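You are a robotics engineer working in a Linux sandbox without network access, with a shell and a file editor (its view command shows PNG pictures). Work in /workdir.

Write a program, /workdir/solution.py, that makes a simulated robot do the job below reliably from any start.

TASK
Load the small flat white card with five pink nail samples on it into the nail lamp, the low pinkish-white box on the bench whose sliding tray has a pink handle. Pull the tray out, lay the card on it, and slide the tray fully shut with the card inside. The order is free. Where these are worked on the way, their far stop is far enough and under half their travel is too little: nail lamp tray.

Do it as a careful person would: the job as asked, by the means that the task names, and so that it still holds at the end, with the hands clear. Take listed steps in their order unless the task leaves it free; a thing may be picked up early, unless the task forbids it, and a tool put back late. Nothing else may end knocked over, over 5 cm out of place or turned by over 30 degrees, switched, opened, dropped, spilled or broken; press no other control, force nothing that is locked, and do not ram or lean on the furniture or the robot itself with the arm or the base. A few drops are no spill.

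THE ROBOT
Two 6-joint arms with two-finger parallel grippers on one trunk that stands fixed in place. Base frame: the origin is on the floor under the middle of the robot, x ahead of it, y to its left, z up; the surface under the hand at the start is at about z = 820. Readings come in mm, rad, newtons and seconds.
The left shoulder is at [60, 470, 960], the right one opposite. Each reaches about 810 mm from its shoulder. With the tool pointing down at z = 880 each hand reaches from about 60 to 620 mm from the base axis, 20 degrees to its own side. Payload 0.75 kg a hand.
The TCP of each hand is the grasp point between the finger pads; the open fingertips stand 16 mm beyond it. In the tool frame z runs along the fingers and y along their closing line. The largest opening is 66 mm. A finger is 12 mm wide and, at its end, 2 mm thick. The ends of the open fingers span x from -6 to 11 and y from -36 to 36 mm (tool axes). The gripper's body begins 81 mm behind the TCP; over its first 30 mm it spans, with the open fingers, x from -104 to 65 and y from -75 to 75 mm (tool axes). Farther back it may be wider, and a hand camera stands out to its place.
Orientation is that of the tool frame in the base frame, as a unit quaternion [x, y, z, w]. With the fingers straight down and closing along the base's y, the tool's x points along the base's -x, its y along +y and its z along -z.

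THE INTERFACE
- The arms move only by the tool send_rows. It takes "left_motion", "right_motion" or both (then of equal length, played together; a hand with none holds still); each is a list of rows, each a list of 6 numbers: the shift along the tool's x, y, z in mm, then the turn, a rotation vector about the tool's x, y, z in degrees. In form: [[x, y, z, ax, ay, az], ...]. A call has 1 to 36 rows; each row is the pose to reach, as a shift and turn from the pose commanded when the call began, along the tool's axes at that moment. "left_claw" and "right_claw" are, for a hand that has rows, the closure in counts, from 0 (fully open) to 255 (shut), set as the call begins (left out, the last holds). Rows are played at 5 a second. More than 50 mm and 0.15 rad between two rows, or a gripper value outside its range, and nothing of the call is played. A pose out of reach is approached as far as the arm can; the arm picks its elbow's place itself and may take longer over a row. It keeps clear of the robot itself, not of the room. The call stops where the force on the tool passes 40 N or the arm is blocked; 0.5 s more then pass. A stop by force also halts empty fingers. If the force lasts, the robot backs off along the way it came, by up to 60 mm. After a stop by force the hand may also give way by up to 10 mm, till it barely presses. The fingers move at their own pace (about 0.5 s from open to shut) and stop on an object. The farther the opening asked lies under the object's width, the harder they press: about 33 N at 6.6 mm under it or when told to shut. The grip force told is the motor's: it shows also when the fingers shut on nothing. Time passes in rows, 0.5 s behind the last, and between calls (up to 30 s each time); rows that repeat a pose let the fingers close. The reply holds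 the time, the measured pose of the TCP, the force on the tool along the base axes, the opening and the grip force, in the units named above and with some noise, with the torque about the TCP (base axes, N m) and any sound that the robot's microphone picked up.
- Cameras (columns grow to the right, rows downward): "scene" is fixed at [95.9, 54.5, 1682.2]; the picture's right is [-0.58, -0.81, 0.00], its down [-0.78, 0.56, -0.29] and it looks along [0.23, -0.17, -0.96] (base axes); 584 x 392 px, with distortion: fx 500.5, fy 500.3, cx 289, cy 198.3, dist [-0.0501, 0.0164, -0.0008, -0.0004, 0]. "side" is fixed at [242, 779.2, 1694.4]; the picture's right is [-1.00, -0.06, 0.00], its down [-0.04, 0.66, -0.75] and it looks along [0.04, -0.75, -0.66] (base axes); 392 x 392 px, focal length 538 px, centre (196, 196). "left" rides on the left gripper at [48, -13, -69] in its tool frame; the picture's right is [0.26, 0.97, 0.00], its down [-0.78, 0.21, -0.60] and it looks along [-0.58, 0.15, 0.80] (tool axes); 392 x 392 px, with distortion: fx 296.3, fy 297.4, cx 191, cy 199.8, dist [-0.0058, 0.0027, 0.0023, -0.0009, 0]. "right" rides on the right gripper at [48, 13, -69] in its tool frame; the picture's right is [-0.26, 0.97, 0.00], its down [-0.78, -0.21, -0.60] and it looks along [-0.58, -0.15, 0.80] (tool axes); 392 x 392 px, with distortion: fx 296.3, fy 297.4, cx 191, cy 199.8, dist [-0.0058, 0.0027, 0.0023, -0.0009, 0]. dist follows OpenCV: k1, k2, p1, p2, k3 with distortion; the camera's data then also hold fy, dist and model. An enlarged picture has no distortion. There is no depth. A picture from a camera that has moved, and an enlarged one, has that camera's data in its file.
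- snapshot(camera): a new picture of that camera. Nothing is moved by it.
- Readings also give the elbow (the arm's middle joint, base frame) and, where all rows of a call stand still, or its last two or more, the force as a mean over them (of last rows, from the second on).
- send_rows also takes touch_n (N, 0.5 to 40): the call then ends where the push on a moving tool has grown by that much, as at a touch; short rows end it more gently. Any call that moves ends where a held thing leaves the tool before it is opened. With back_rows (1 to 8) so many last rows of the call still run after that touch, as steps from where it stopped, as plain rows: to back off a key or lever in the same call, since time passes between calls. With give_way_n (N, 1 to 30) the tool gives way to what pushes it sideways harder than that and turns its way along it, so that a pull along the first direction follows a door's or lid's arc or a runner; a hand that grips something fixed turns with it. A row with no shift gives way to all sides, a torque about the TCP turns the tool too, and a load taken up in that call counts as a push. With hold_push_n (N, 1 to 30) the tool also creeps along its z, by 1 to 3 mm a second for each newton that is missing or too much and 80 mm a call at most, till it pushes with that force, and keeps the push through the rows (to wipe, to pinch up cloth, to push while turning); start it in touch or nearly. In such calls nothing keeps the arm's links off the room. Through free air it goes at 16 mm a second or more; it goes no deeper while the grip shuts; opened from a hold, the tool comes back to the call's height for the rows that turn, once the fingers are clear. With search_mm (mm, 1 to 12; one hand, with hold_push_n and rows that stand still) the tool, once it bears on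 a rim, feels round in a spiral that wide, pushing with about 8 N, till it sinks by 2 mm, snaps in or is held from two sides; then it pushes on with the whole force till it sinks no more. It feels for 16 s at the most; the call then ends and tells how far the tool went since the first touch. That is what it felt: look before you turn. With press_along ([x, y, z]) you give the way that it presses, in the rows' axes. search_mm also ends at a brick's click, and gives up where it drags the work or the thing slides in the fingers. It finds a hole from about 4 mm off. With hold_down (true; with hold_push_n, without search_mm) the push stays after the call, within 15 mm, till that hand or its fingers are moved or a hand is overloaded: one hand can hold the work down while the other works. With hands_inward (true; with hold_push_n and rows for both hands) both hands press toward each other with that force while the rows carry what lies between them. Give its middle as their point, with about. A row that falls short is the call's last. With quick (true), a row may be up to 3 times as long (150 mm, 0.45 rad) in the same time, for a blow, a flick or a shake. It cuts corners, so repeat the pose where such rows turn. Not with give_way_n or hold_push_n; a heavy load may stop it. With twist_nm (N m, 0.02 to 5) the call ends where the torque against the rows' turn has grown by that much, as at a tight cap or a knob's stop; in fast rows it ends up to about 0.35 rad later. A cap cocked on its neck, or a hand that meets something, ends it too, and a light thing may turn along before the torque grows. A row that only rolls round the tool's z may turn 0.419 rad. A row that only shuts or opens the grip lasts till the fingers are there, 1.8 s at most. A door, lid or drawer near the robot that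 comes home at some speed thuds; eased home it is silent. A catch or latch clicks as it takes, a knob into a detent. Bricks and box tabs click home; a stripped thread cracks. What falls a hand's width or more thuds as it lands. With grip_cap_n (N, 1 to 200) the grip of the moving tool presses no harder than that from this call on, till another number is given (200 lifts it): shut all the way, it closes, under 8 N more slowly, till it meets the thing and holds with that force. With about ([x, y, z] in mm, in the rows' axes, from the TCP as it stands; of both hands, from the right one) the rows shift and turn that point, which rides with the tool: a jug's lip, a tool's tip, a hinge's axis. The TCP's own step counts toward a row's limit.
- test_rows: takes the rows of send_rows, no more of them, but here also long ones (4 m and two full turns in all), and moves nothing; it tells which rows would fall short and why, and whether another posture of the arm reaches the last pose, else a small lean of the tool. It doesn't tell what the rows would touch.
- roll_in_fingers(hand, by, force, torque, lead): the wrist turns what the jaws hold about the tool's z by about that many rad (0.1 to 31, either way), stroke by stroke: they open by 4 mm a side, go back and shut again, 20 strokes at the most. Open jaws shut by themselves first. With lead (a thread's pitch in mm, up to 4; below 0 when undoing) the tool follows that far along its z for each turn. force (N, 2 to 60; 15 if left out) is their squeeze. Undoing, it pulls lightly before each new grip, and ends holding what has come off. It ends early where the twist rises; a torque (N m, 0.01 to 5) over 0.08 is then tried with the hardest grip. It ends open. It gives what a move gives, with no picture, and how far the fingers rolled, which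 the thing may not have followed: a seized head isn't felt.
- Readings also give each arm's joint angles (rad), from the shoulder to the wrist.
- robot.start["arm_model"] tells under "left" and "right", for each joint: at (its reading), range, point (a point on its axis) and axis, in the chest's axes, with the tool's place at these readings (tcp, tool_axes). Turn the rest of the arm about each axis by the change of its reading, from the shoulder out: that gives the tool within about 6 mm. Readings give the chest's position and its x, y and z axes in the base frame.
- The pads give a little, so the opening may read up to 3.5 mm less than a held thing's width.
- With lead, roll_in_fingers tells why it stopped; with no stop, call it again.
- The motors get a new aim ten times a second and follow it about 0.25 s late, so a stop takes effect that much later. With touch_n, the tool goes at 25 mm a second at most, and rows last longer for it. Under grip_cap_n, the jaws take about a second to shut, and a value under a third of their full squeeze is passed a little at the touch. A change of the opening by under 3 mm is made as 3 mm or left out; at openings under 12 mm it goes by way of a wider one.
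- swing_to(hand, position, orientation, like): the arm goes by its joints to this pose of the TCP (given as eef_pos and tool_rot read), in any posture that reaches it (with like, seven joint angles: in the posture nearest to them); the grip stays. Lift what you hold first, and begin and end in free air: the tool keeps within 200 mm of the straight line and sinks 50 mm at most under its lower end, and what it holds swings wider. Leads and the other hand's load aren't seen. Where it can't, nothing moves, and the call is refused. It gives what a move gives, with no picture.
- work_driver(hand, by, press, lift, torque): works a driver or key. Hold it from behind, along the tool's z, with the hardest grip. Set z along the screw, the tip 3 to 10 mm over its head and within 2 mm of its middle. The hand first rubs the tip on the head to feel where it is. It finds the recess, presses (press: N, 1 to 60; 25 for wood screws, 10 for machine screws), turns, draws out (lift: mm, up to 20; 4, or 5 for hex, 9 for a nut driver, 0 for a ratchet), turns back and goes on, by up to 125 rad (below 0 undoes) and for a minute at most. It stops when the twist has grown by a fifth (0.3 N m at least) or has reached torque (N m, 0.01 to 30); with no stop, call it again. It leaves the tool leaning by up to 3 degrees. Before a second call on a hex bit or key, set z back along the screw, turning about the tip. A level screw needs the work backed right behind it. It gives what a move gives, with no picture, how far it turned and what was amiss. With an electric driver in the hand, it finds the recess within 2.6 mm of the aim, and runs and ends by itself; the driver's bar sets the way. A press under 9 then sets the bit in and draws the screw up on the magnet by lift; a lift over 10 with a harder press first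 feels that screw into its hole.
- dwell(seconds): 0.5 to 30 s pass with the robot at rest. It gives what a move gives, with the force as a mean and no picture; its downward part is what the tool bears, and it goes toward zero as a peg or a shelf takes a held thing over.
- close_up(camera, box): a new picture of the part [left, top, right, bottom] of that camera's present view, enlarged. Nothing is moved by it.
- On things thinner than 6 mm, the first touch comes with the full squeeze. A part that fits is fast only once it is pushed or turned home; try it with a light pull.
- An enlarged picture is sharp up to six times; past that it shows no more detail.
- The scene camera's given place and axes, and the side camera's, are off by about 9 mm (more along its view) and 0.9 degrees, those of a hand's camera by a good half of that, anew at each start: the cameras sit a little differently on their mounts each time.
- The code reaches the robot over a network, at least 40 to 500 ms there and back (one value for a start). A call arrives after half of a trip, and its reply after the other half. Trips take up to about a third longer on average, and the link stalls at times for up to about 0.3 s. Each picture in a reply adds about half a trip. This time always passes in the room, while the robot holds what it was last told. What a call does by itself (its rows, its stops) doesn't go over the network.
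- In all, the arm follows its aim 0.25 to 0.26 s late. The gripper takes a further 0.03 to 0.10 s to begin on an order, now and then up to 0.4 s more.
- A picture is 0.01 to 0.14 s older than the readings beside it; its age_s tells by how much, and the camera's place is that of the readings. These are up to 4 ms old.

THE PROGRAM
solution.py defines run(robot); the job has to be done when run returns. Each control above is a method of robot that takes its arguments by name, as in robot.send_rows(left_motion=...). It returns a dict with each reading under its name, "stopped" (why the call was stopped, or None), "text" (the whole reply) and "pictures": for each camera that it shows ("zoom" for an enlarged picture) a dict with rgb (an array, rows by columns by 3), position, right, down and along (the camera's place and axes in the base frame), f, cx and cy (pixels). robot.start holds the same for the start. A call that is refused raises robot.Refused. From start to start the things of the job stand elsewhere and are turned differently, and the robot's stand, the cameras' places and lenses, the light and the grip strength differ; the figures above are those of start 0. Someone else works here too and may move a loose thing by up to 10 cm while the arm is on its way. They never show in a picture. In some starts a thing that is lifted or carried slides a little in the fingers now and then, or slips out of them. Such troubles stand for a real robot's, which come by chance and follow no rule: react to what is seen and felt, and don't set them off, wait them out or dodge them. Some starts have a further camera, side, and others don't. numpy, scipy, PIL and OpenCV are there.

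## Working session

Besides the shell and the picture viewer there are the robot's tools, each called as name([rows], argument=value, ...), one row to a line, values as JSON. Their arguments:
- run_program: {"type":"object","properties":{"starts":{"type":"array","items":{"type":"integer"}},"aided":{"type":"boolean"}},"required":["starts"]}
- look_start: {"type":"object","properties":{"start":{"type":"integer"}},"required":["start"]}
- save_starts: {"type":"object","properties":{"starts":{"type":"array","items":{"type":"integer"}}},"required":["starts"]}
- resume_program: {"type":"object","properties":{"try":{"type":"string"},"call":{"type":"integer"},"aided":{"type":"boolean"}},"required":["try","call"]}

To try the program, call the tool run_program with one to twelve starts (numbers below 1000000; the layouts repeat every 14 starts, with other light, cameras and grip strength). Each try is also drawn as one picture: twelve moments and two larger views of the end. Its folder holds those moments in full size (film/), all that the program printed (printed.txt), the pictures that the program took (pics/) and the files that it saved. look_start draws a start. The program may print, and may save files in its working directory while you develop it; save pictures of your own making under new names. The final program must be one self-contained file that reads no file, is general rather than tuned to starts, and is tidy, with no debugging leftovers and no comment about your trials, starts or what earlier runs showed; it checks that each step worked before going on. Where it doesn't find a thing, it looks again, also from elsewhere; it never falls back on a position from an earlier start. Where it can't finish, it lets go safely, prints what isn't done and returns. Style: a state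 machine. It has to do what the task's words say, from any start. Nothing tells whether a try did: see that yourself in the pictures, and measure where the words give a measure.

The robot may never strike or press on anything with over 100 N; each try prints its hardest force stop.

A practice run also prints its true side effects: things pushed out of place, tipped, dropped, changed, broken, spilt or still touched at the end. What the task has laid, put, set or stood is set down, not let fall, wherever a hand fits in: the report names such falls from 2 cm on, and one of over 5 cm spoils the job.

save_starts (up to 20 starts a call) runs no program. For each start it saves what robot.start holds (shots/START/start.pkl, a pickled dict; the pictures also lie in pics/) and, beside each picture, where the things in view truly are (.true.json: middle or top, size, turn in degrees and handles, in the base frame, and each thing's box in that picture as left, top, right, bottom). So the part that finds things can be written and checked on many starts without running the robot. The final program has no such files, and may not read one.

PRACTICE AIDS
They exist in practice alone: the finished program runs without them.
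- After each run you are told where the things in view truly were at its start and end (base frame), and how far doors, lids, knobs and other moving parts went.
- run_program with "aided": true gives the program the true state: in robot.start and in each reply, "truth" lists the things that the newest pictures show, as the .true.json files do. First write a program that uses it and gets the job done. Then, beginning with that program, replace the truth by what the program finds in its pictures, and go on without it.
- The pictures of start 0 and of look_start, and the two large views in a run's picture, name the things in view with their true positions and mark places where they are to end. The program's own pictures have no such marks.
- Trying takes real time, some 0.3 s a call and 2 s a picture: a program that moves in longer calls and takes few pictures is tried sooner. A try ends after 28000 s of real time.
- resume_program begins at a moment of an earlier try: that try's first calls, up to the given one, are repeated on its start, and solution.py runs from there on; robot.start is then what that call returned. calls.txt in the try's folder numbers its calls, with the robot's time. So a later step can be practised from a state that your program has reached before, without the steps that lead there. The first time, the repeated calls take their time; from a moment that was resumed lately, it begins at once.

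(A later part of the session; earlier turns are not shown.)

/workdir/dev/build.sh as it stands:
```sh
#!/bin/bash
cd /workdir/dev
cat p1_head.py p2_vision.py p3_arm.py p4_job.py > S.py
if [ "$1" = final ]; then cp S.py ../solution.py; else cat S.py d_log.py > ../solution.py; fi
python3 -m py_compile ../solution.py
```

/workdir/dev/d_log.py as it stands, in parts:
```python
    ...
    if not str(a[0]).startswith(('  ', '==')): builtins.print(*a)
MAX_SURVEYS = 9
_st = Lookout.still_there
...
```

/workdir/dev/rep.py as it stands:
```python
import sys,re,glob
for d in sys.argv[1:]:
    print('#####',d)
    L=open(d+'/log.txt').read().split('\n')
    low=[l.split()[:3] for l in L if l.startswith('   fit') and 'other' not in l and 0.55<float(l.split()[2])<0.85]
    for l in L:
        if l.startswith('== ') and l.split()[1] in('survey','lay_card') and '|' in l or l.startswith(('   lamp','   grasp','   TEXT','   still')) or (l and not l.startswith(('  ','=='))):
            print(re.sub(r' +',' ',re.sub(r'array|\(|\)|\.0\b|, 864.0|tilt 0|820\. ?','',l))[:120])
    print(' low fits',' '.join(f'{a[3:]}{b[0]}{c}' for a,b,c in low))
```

```bash
cd /workdir; python3 dev/rep.py runs/015_start7 runs/015_start3 runs/015_start10 runs/015_start11 runs/015_start8 runs/015_start1
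```

```text
##### runs/015_start7
scenario edge72
== survey lamp [570, 50] -90 | tray 0 | card [271, -170, 823] -146 
 lamp [476.2 66.6 ] -1 travel 0 card [ 261.1, -155.2, ], 34 False
 grasp right lean 30 spot [431.2 67.4 832. ] steady_lamp 
== survey tray 115 | card [271, -170, 823] -146 
 lamp [475.7 68.6 ] -1.3 travel 113.7 card [ 261.1, -155.2, ], 34 False
 grasp right lean 30 spot [431.8 69.6 832. ] gauge_tray pick_card
approach_card: the right hand's camera does not see the card
== survey lamp [569, 52] -90 | tray 115 | card [310, -214, 823] -145 
 lamp [475.8 68.6 ] -1.3 travel 113.8 card [ 300.3, -200. , ], 35 False
 grasp right lean 25 spot [431.8 69.6 832. ] gauge_tray pick_card
 still_there lamp True ['1.00', '1.00', '1.00']
lay_card: dropped on purpose
== survey tray 115 | card [436, -37, 832] -153 tilt 13
 lamp [475.7 68. ] -1.1 travel 113.9 card [432. , -20.3, ], 27 False
 grasp right lean 30 spot [431.7 68.8 832. ] gauge_tray pick_card
 still_there lamp True ['1.00', '0.99', '0.99']
== lay_card lamp [570, 51] -89 | tray 114.9 | card [439, 38, 853] -149 tilt 3
== survey tray 114.9 | card [440, 35, 835] -148 
 lamp [479. 60.7 ] 1.8 travel 113.7 card [433.9, 51.8, 832. ], 32 True
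 still_there card True ['0.56', '0.56', '0.56']
== survey tray 0 | card [559, 41, 835] -149 
 lamp [483.3 62.9 ] 0.9 travel -0.1 card None True
Done: the card is in the lamp and the tray is shut.
 low fits #2H0.80 #71C0.82 #84C0.72 #93C0.84 #105C0.56 #106C0.56 #107C0.56 #117H0.82
##### runs/015_start3
scenario edge85
== survey lamp [570, 0] -90 | tray 0 | card [386, -213, 823] -135 
 lamp [487.3 2.6 ] -0.7 travel 0 card [ 389.4, -208.6, ], 45 False
 grasp right lean 15 spot [442.3 3.2 832. ] steady_lamp 
== survey tray 115 | card [386, -213, 823] -135 
 lamp [486.9 2.7 ] -1.9 travel 114.8 card [ 389.4, -208.6, ], 45 False
 grasp right lean 20 spot [442.1 4.2 832. ] gauge_tray pick_card
 still_there lamp True ['1.00', '1.00', '1.00']
lay_card: dropped on purpose
== survey tray 115 | card [438, -101, 830] -155 tilt 11
 lamp [486.9 2.7 ] -1.8 travel 114.9 card [443.6, -99.3, ], 25 False
 grasp right lean 20 spot [442. 4.1 832. ] gauge_tray pick_card
 still_there lamp True ['0.99', '0.99', '0.99']
== lay_card lamp [570, -1] -91 | tray 115 | card [439, -11, 851] -153 tilt 2
== survey tray 115 | card [442, -17, 835] -151 
 lamp [489.6 -4.5 ] 0.8 travel 115 card [446.6, -13.9, 832. ], 28 True
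 still_there card True ['0.97', '0.97', '0.98']
== survey tray 0 | card [556, -16, 835] -152 
 lamp [489.4 -5.3 ] -0.3 travel -0 card None True
Done: the card is in the lamp and the tray is shut.
 low fits #38C0.81 #40C0.61 #44C0.67 #59C0.80 #76C0.62
##### runs/015_start10
scenario edge60
== survey lamp [570, 50] -90 | tray 0 | card [409, -92, 823] -35 
 lamp [480.6 38.4 ] -0.9 travel 0 card [ 407.6, -100.5, ], -36 False
 grasp right lean 25 spot [435.6 39.1 832. ] steady_lamp 
== survey tray 115 | card [409, -92, 823] -35 
 lamp [478.1 38.5 ] -2.1 travel 114.4 card [ 407.6, -100.5, ], -36 False
 grasp right lean 25 spot [433.8 40.1 832. ] gauge_tray pick_card
approach_card: the right hand's camera does not see the card
== survey lamp [567, 48] -91 | tray 115 | card [323, -108, 823] -35 
 lamp [478. 38.5 ] -2.1 travel 114.2 card [ 323.4, -115.5, ], -36 False
 grasp right lean 25 spot [433.8 40.1 832. ] gauge_tray pick_card
 still_there lamp True ['1.00', '1.00', '1.00']
lay_card: dropped on purpose
== survey tray 115 | card [436, -20, 835] 30 
 lamp [477.9 38.4 ] -2 travel 114.2 card [434.8, -30.5, 832. ], 29 False
 grasp right lean 25 spot [433.8 39.9 832. ] gauge_tray pick_card
== lay_card lamp [568, 48] -91 | tray 115 | card [436, 38, 852] 30 tilt 2
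== survey tray 115 | card [436, 40, 835] 30 
 lamp [478.1 38. ] -1.8 travel 114.1 card [435.8, 28.5, 832. ], 29 True
 still_there card True ['0.32', '0.33', '0.32', '1.00', '1.00', '1.00']
== survey tray 0 | card [552, 34, 835] 28 
 lamp [479.6 36.7 ] -4.3 travel -0.1 card None True
Done: the card is in the lamp and the tray is shut.
 low fits #2H0.83 #26H0.70 #38H0.72 #51C0.80 #57H0.72 #64C0.83 #66C0.82 #72H0.78 #93H0.83
##### runs/015_start11
scenario left
== survey lamp [620, 50] -90 | tray 0 | card [421, -39, 823] 44 
 lamp [532.4 48. ] -0 travel 0 card [422.1, -41.8, ], 44 False
 grasp right lean 15 spot [ 442.3 -142. ] approach_card pick_card
== lay_card lamp [620, 50] -90 | tray 0 | card [443, -162, 852] 38 tilt 1
== survey tray 0 | card [444, -161, 823] 38 
 lamp [532.4 47.9 ] 0 travel -0 card [ 445.7, -163.9, ], 38 False
 grasp right lean 15 spot [ 392.4 -192.1 ] approach_card pick_card
== lay_card lamp [620, 50] -90 | tray 0 | card [391, -209, 853] 37 
== survey tray 0 | card [394, -212, 823] 36 
 lamp [532. 48. ] 0.1 travel -0.4 card [ 396.1, -215.2, ], 36 False
 grasp right lean 15 spot [ 442.3 -142.2 ] approach_card pick_card
== lay_card lamp [620, 50] -90 | tray 0 | card [441, -162, 856] 37 tilt 1
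== survey tray 0 | card [442, -160, 823] 37 
 lamp [532.1 47.9 ] 0.2 travel -0.3 card [ 443.9, -163.1, ], 38 False
 grasp right lean 15 spot [ 392.7 -192.5 ] approach_card pick_card
== lay_card lamp [620, 50] -90 | tray 0 | card [390, -211, 853] 36 
== survey tray 0 | card [395, -211, 823] 36 
 lamp [532.4 47.9 ] -0 travel -0 card [ 396.4, -214.8, ], 36 False
 grasp right lean 15 spot [ 442.4 -142.1 ] approach_card pick_card
== lay_card lamp [620, 50] -90 | tray 0 | card [441, -162, 857] 38 
== survey tray 0 | card [443, -159, 823] 38 
 lamp [532.6 47.8 ] 0 travel 0.2 card [ 444.8, -162.4, ], 38 False
 grasp right lean 15 spot [ 392.7 -192.2 ] approach_card pick_card
== lay_card lamp [620, 50] -90 | tray 0 | card [389, -210, 854] 36 
== survey tray 0 | card [395, -211, 823] 36 
 lamp [532.4 48. ] -0.1 travel 0 card [ 396.9, -214.1, ], 36 False
 grasp right lean 15 spot [ 442.2 -141.9 ] approach_card pick_card
== lay_card lamp [620, 50] -90 | tray 0 | card [442, -160, 857] 37 tilt 1
== survey tray 0 | card [444, -161, 823] 37 
 lamp [532.4 47.9 ] 0 travel -0 card [ 445.6, -163.8, ], 37 False
 grasp right lean 15 spot [ 392.4 -192.1 ] approach_card pick_card
== lay_card lamp [620, 50] -90 | tray 0 | card [390, -212, 853] 37 tilt 1
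== survey tray 0 | card [393, -211, 823] 36 
 lamp [532.1 47.9 ] 0.2 travel -0.3 card [ 394.8, -214.3, ], 36 False
Not done: the card is not on the tray.
 low fits #2H0.82 #16H0.82 #29H0.82 #31C0.84 #42H0.82 #55H0.82 #57C0.84 #68H0.82 #81H0.82 #83C0.84 #94H0.82 #107H0.82 #109C0.84
##### runs/015_start8
scenario under
== survey lamp [570, 50] -90 | tray 0 | card [391, -3, 823] 179 
 lamp [473.4 52.3 ] -1.1 travel 0 card [383.2, 1. , ], -1 False
== survey tray 115 | card [391, -3, 823] 179 
 lamp [471.3 51.9 ] -2.2 travel 114.4 card None False
== survey tray 0 | card [391, -3, 823] 179 
 lamp [472.3 50.9 ] -4.5 travel 0 card [383.2, 1. , ], -1 False
 grasp right lean 15 spot [ 367.5 -131.4 ] approach_card pick_card
== lay_card lamp [569, 43] -94 | tray 0 | card [364, -140, 856] -133 tilt 1
== survey tray 0 | card [364, -134, 823] -132 
 lamp [472.1 50.9 ] -4.6 travel -0.1 card [ 355.1, -128.5, ], 47 False
 grasp right lean 25 spot [427.3 54.5 832. ] steady_lamp pick_card
== survey tray 114.6 | card [364, -134, 823] -132 
 lamp [468.9 50.7 ] -5.9 travel 113.9 card [ 355.1, -128.5, ], 47 False
 grasp right lean 25 spot [425.1 55.2 832. ] gauge_tray pick_card
 still_there lamp True ['1.00', '1.00', '1.00']
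== lay_card lamp [565, 41] -95 | tray 114.6 | card [434, 38, 847] -149 tilt 2
== survey tray 114.6 | card [436, 42, 835] -149 
 lamp [468.9 50.6 ] -5.9 travel 113.9 card [428.4, 44.8, 832. ], 31 True
 still_there card True ['0.86', '0.86', '0.86']
== survey tray 0 | card [550, 29, 835] -152 
 lamp [470.1 50.9 ] -9 travel -0.1 card None True
Done: the card is in the lamp and the tray is shut.
 low fits #2H0.82 #57H0.74 #78L0.62 #79L0.63 #97H0.83 #110H0.81 #128H0.69 #141C0.82 #147H0.71
##### runs/015_start1
scenario blindlamp
== survey lamp [570, 100] -90 | tray 0 | card [425, -180, 823] -127 
 lamp [509.2 87.4 ] -2.7 travel 0 card [ 433. , -189.9, ], 54 False
 grasp right lean 35 spot [464.3 89.5 832. ] steady_lamp 
== survey tray 115 | card [425, -180, 823] -127 
 lamp [486.9 91.1 ] -2.7 travel 117.6 card [ 433. , -189.9, ], 54 False
 grasp right lean 30 spot [439.4 93.4 832. ] gauge_tray pick_card
 still_there lamp False []
carry_card: the lamp is no longer seen in its place
== survey tray 115 | card [416, -54, 823] -135 
 lamp [486.7 91.1 ] -2.6 travel 117.4 card [422. , -62.9, ], 46 False
 grasp right lean 30 spot [439.3 93.3 832. ] gauge_tray pick_card
== lay_card lamp [569, 102] -91 | tray 115 | card [437, 90, 853] -134 tilt 2
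== survey tray 115 | card [436, 91, 835] -134 
 lamp [486.6 91.1 ] -2.6 travel 117.5 card [439.8, 84.8, 832. ], 47 True
 still_there card False ['0.00', '0.05', '0.07']
push_tray: the card is no longer seen in its place
== survey tray 115 | card [466, 95, 835] -134 
 lamp [487.1 91. ] -2.7 travel 117.6 card [469.6, 88.5, 832. ], 47 False
 grasp right lean 35 spot [439.6 93.2 832. ] gauge_tray pick_card
== lay_card lamp [569, 102] -91 | tray 115 | card [438, 90, 855] -110 tilt 3
== survey tray 114 | card [441, 90, 835] -110 
 lamp [510.4 90.6 ] -3 travel 114.1 card [444.4, 83.7, 832. ], 71 True
== survey tray 0 | card [562, 90, 835] -112 
 lamp [518.7 93.6 ] -5 travel -0.3 card None True
Done: the card is in the lamp and the tray is shut.
 low fits #66C0.82 #125H0.76
```

```bash
cd /workdir; for s in 7 3; do grep -v '^   fit' runs/015_start$s/log.txt | awk '/dropped on purpose/{f=1} f' | awk '/== pick_card/{g=1} g; g&&/== survey/{exit}' | cut -c1-170; echo; done; echo normal; grep -v '^   fit' runs/015_start8/log.txt | awk '/== gauge_tray/{f=1} f' | awk '/== pick_card/{g=1} g; g&&/== survey/{exit}' | cut -c1-170
```

```text
== pick_card lamp [569.0, 51.0, 864.0] -90.0 tilt 0 | tray 115.0 | card [436.0, -37.0, 832.0] -153.0 tilt 13
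   send r tip [426.4 -23.1 832. ] len 23 left [ 0.7 -1.2 -3.4] [-0.2  0.2 -0.1] F [-10.8, -12.0, 5.3] w 66.0 t 263.1  
   send r tip [426.4 -23.1 832. ] len 4 left [-0.3 -2.  -3.5] [-0.5  0.2 -0. ] F [-10.3, -8.8, 10.1] w 66.0 t 264.2  
   grip r (255, 10.0) 44.4 8.5
   held off [ 1.7  0.2 -2.6] [ 0.4 -0.9  0.8] w 44.4
   send r tip [426.4 -23.1 864.5] len 30 left [1.9 1.  5. ] [ 0.9 -0.6 -0.4] F [-0.4, -1.0, -9.4] w 44.4 t 270.4  
   held off [ 1.5  0.2 -2.5] [ 0.5 -0.9  0.7] w 44.4
== carry_card lamp [570.0, 51.0, 864.0] -89.0 tilt 0 | tray 114.9 | card [433.0, -42.0, 857.0] -153.0 tilt 12
   send r tip [413.9 -85.9 852.5] len 62 left [ 1.6 -1.   0.2] [-0.2 -0.1 -0.2] F [9.9, 11.5, -5.6] w 44.4 t 273.1  
   held off [ 1.6  0.2 -2.5] [ 0.5 -0.8  0.9] w 44.4
   still_there lamp True ['1.00', '0.99', '0.99']
   send r tip [431.7  58.8 852.5] len 145 left [-0.7  0.3 -1.2] [ 0.3  0.3 -0. ] F [-12.0, -21.5, -0.2] w 44.4 t 276.9  
   held off [ 0.5  0.4 -1.8] [ 0.4 -0.2  0.3] w 44.4
== lay_card lamp [570.0, 51.0, 864.0] -89.0 tilt 0 | tray 114.9 | card [439.0, 38.0, 853.0] -149.0 tilt 3
   send r tip [431.8  59.4 836.5] len 17 left [ 0.2 -1.1 -0.5] [-0.2  0.1 -0. ] F [5.0, 7.0, 7.1] w 44.4 t 279.3  
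== let_go lamp [570.0, 51.0, 864.0] -89.0 tilt 0 | tray 114.9 | card [438.0, 40.0, 837.0] -149.0 tilt 2
   grip r (0,) 66.0 0.0
   send r tip [429.8  62.3 862. ] len 25 left [0.  0.5 2.8] [ 0.4 -0.4  0.3] F [-0.1, 0.5, -8.4] w 66.0 t 283.6  
   send r tip [410.7  50.  949.1] len 93 left [-1.4  1.4  0.3] [-0.1 -0.1  0.5] F [1.6, 0.6, -7.9] w 66.0 t 285.8  
   send r tip [ 145.5 -347.  1065. ] len 474 left [-1.5  2.2  0.9] [-0.8  0.6  0. ] F [5.2, 5.9, 4.8] w 66.0 t 289.3  
   send r tip [ 204.1 -511.6 1065. ] len 175 left [ 3.2 -0.3  0.7] [-0.1 -0.5 -0.3] F [-5.9, 4.0, -6.6] w 66.0 t 292.7  
== survey tray 114.9 | card [440.0, 35.0, 835.0] -148.0 tilt 0

== pick_card lamp [570.0, -1.0, 864.0] -91.0 tilt 0 | tray 115.0 | card [438.0, -101.0, 830.0] -155.0 tilt 11
   send r tip [ 439.1 -102.1  831.2] len 24 left [-0.4 -0.5 -1.9] [-0.2  0.2  0.1] F [-14.0, -11.7, 5.6] w 66.1 t 204.2  
   grip r (255, 10.0) 44.5 8.3
   held off [ 0.4  0.1 -2.1] [ 0.7 -0.9  0.9] w 44.5
   send r tip [ 439.1 -102.1  863.7] len 31 left [0.1 0.6 2.8] [ 0.5 -0.5  0. ] F [-1.8, -1.9, -8.8] w 44.5 t 210.1  
   held off [ 0.3  0.1 -2.1] [ 0.5 -0.   0.8] w 44.5
== carry_card lamp [570.0, -1.0, 864.0] -91.0 tilt 0 | tray 115.0 | card [436.0, -105.0, 858.0] -155.0 tilt 10
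   send r tip [ 422.4 -150.3  851.7] len 50 left [-2.4 -0.7  0.6] [-0.1  0.1 -0.1] F [12.1, 11.2, -5.2] w 44.5 t 212.4  
   held off [ 0.3  0.1 -2.1] [0.6 0.  0.8] w 44.5
   still_there lamp True ['0.99', '0.99', '0.99']
   send r tip [442.   -5.9 851.7] len 145 left [-0.8  0.5 -0.5] [-0.   0.1  0.4] F [-13.8, -20.8, -0.4] w 44.5 t 216.3  
   held off [ 0.3  0.  -2.1] [ 0.3 -0.2  0.7] w 44.5
== lay_card lamp [570.0, -1.0, 864.0] -91.0 tilt 0 | tray 115.0 | card [439.0, -11.0, 851.0] -153.0 tilt 2
   send r tip [442.3  -5.7 835.7] len 17 left [-0.5 -0.5 -1.4] [-0.4  0.2 -0.2] F [3.2, 5.9, 8.1] w 44.5 t 218.6  
== let_go lamp [570.0, -1.0, 864.0] -91.0 tilt 0 | tray 115.0 | card [439.0, -9.0, 836.0] -153.0 tilt 1
   grip r (0,) 65.9 0.0
   send r tip [442.2  -4.8 862. ] len 25 left [-0.2  1.4  5.7] [ 0.4 -0.6  0.3] F [-3.3, -2.0, -8.7] w 66.1 t 223.1  
   send r tip [429.  -13.3 952.4] len 97 left [-2.   3.  -1.9] [-0.1  0.2  0.4] F [-2.5, -3.8, -8.1] w 66.1 t 225.2  
   send r tip [ 155.6 -354.2 1064.9] len 441 left [ 1.8 -1.   1.4] [-0.8  0.8  0.2] F [3.6, 8.1, 5.9] w 66.1 t 228.6  
   send r tip [ 204.3 -511.4 1064.9] len 169 left [1.  0.3 0. ] [-0.1 -0.6 -0.4] F [-6.6, 4.0, -8.1] w 66.1 t 231.7  
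== survey tray 115.0 | card [442.0, -17.0, 835.0] -151.0 tilt 0

normal
== pick_card lamp [565.0, 41.0, 864.0] -95.0 tilt 0 | tray 114.6 | card [364.0, -134.0, 823.0] -132.0 tilt 0
   send r tip [ 353.3 -128.8  819.6] len 25 left [ 1.1 -0.1 -2.1] [-0. -0.  0.] F [-10.2, -11.7, 6.2] w 66.0 t 420.0  
   grip r (255, 10.0) 44.3 8.9
   held off [ 3.   0.1 -0.3] [ 0.2 -0.9  0.1] w 44.3
   send r tip [ 353.3 -128.8  852.1] len 31 left [2.6 2.9 3.8] [ 0.7 -0.5  0.4] F [-1.6, -0.4, -9.9] w 44.3 t 425.4  
   held off [ 2.9  0.2 -0.4] [0.2 0.4 0.2] w 44.3
== carry_card lamp [565.0, 41.0, 864.0] -95.0 tilt 0 | tray 114.6 | card [361.0, -140.0, 849.0] -133.0 tilt 0
   send r tip [395.2 -97.5 852.1] len 56 left [ 1.1 -1.5 -3.2] [-0.1  0.1 -0.4] F [-10.1, -13.9, -0.3] w 44.3 t 427.5  
   held off [ 3.   0.1 -0.4] [0.3 0.4 0.1] w 44.3
   still_there lamp True ['1.00', '1.00', '1.00']
   send r tip [425.1  45.2 852.1] len 145 left [-0.3  0.3  1.4] [-0.  -0.4  0.2] F [-15.5, -23.7, -1.0] w 44.3 t 430.4  
   held off [ 2.9  0.1 -0.3] [-0.1  0.4 -0. ] w 44.3
== lay_card lamp [565.0, 41.0, 864.0] -95.0 tilt 0 | tray 114.6 | card [434.0, 38.0, 847.0] -149.0 tilt 2
   send r tip [427.5  46.8 836.1] len 15 left [-0.5 -2.3 -3.7] [-0.   0.3  0.4] F [-13.7, -22.9, 2.6] w 44.3 t 432.0  
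== let_go lamp [565.0, 41.0, 864.0] -95.0 tilt 0 | tray 114.6 | card [436.0, 42.0, 836.0] -149.0 tilt 1
   grip r (0,) 66.0 0.1
   send r tip [427.7  49.4 864.5] len 25 left [1.2 0.8 6. ] [ 0.8 -0.3  0.1] F [-1.7, -3.2, -8.5] w 66.0 t 436.7  
   send r tip [410.2  39.  950.9] len 94 left [ 1.6 -0.9 -1.7] [-0.3  0.2 -0.3] F [-0.7, -2.5, -8.5] w 66.0 t 438.7  
   send r tip [ 146.5 -347.5 1064.9] len 476 left [0.5 2.6 0.3] [-0.5  0.5  0.1] F [3.1, 8.9, 6.4] w 66.0 t 442.1  
   send r tip [ 204.1 -511.5 1064.9] len 174 left [-1.5 -0.6 -0.5] [-0.3 -0.3 -0.3] F [-6.0, 2.2, -7.6] w 66.0 t 445.4  
== survey tray 114.6 | card [436.0, 42.0, 835.0] -149.0 tilt 0
```

```bash
cd /workdir/dev; sed -i 's/^MAX_SURVEYS = 9$/MAX_SURVEYS = 12/' d_log.py; ./build.sh
```

```text
(no output)
```

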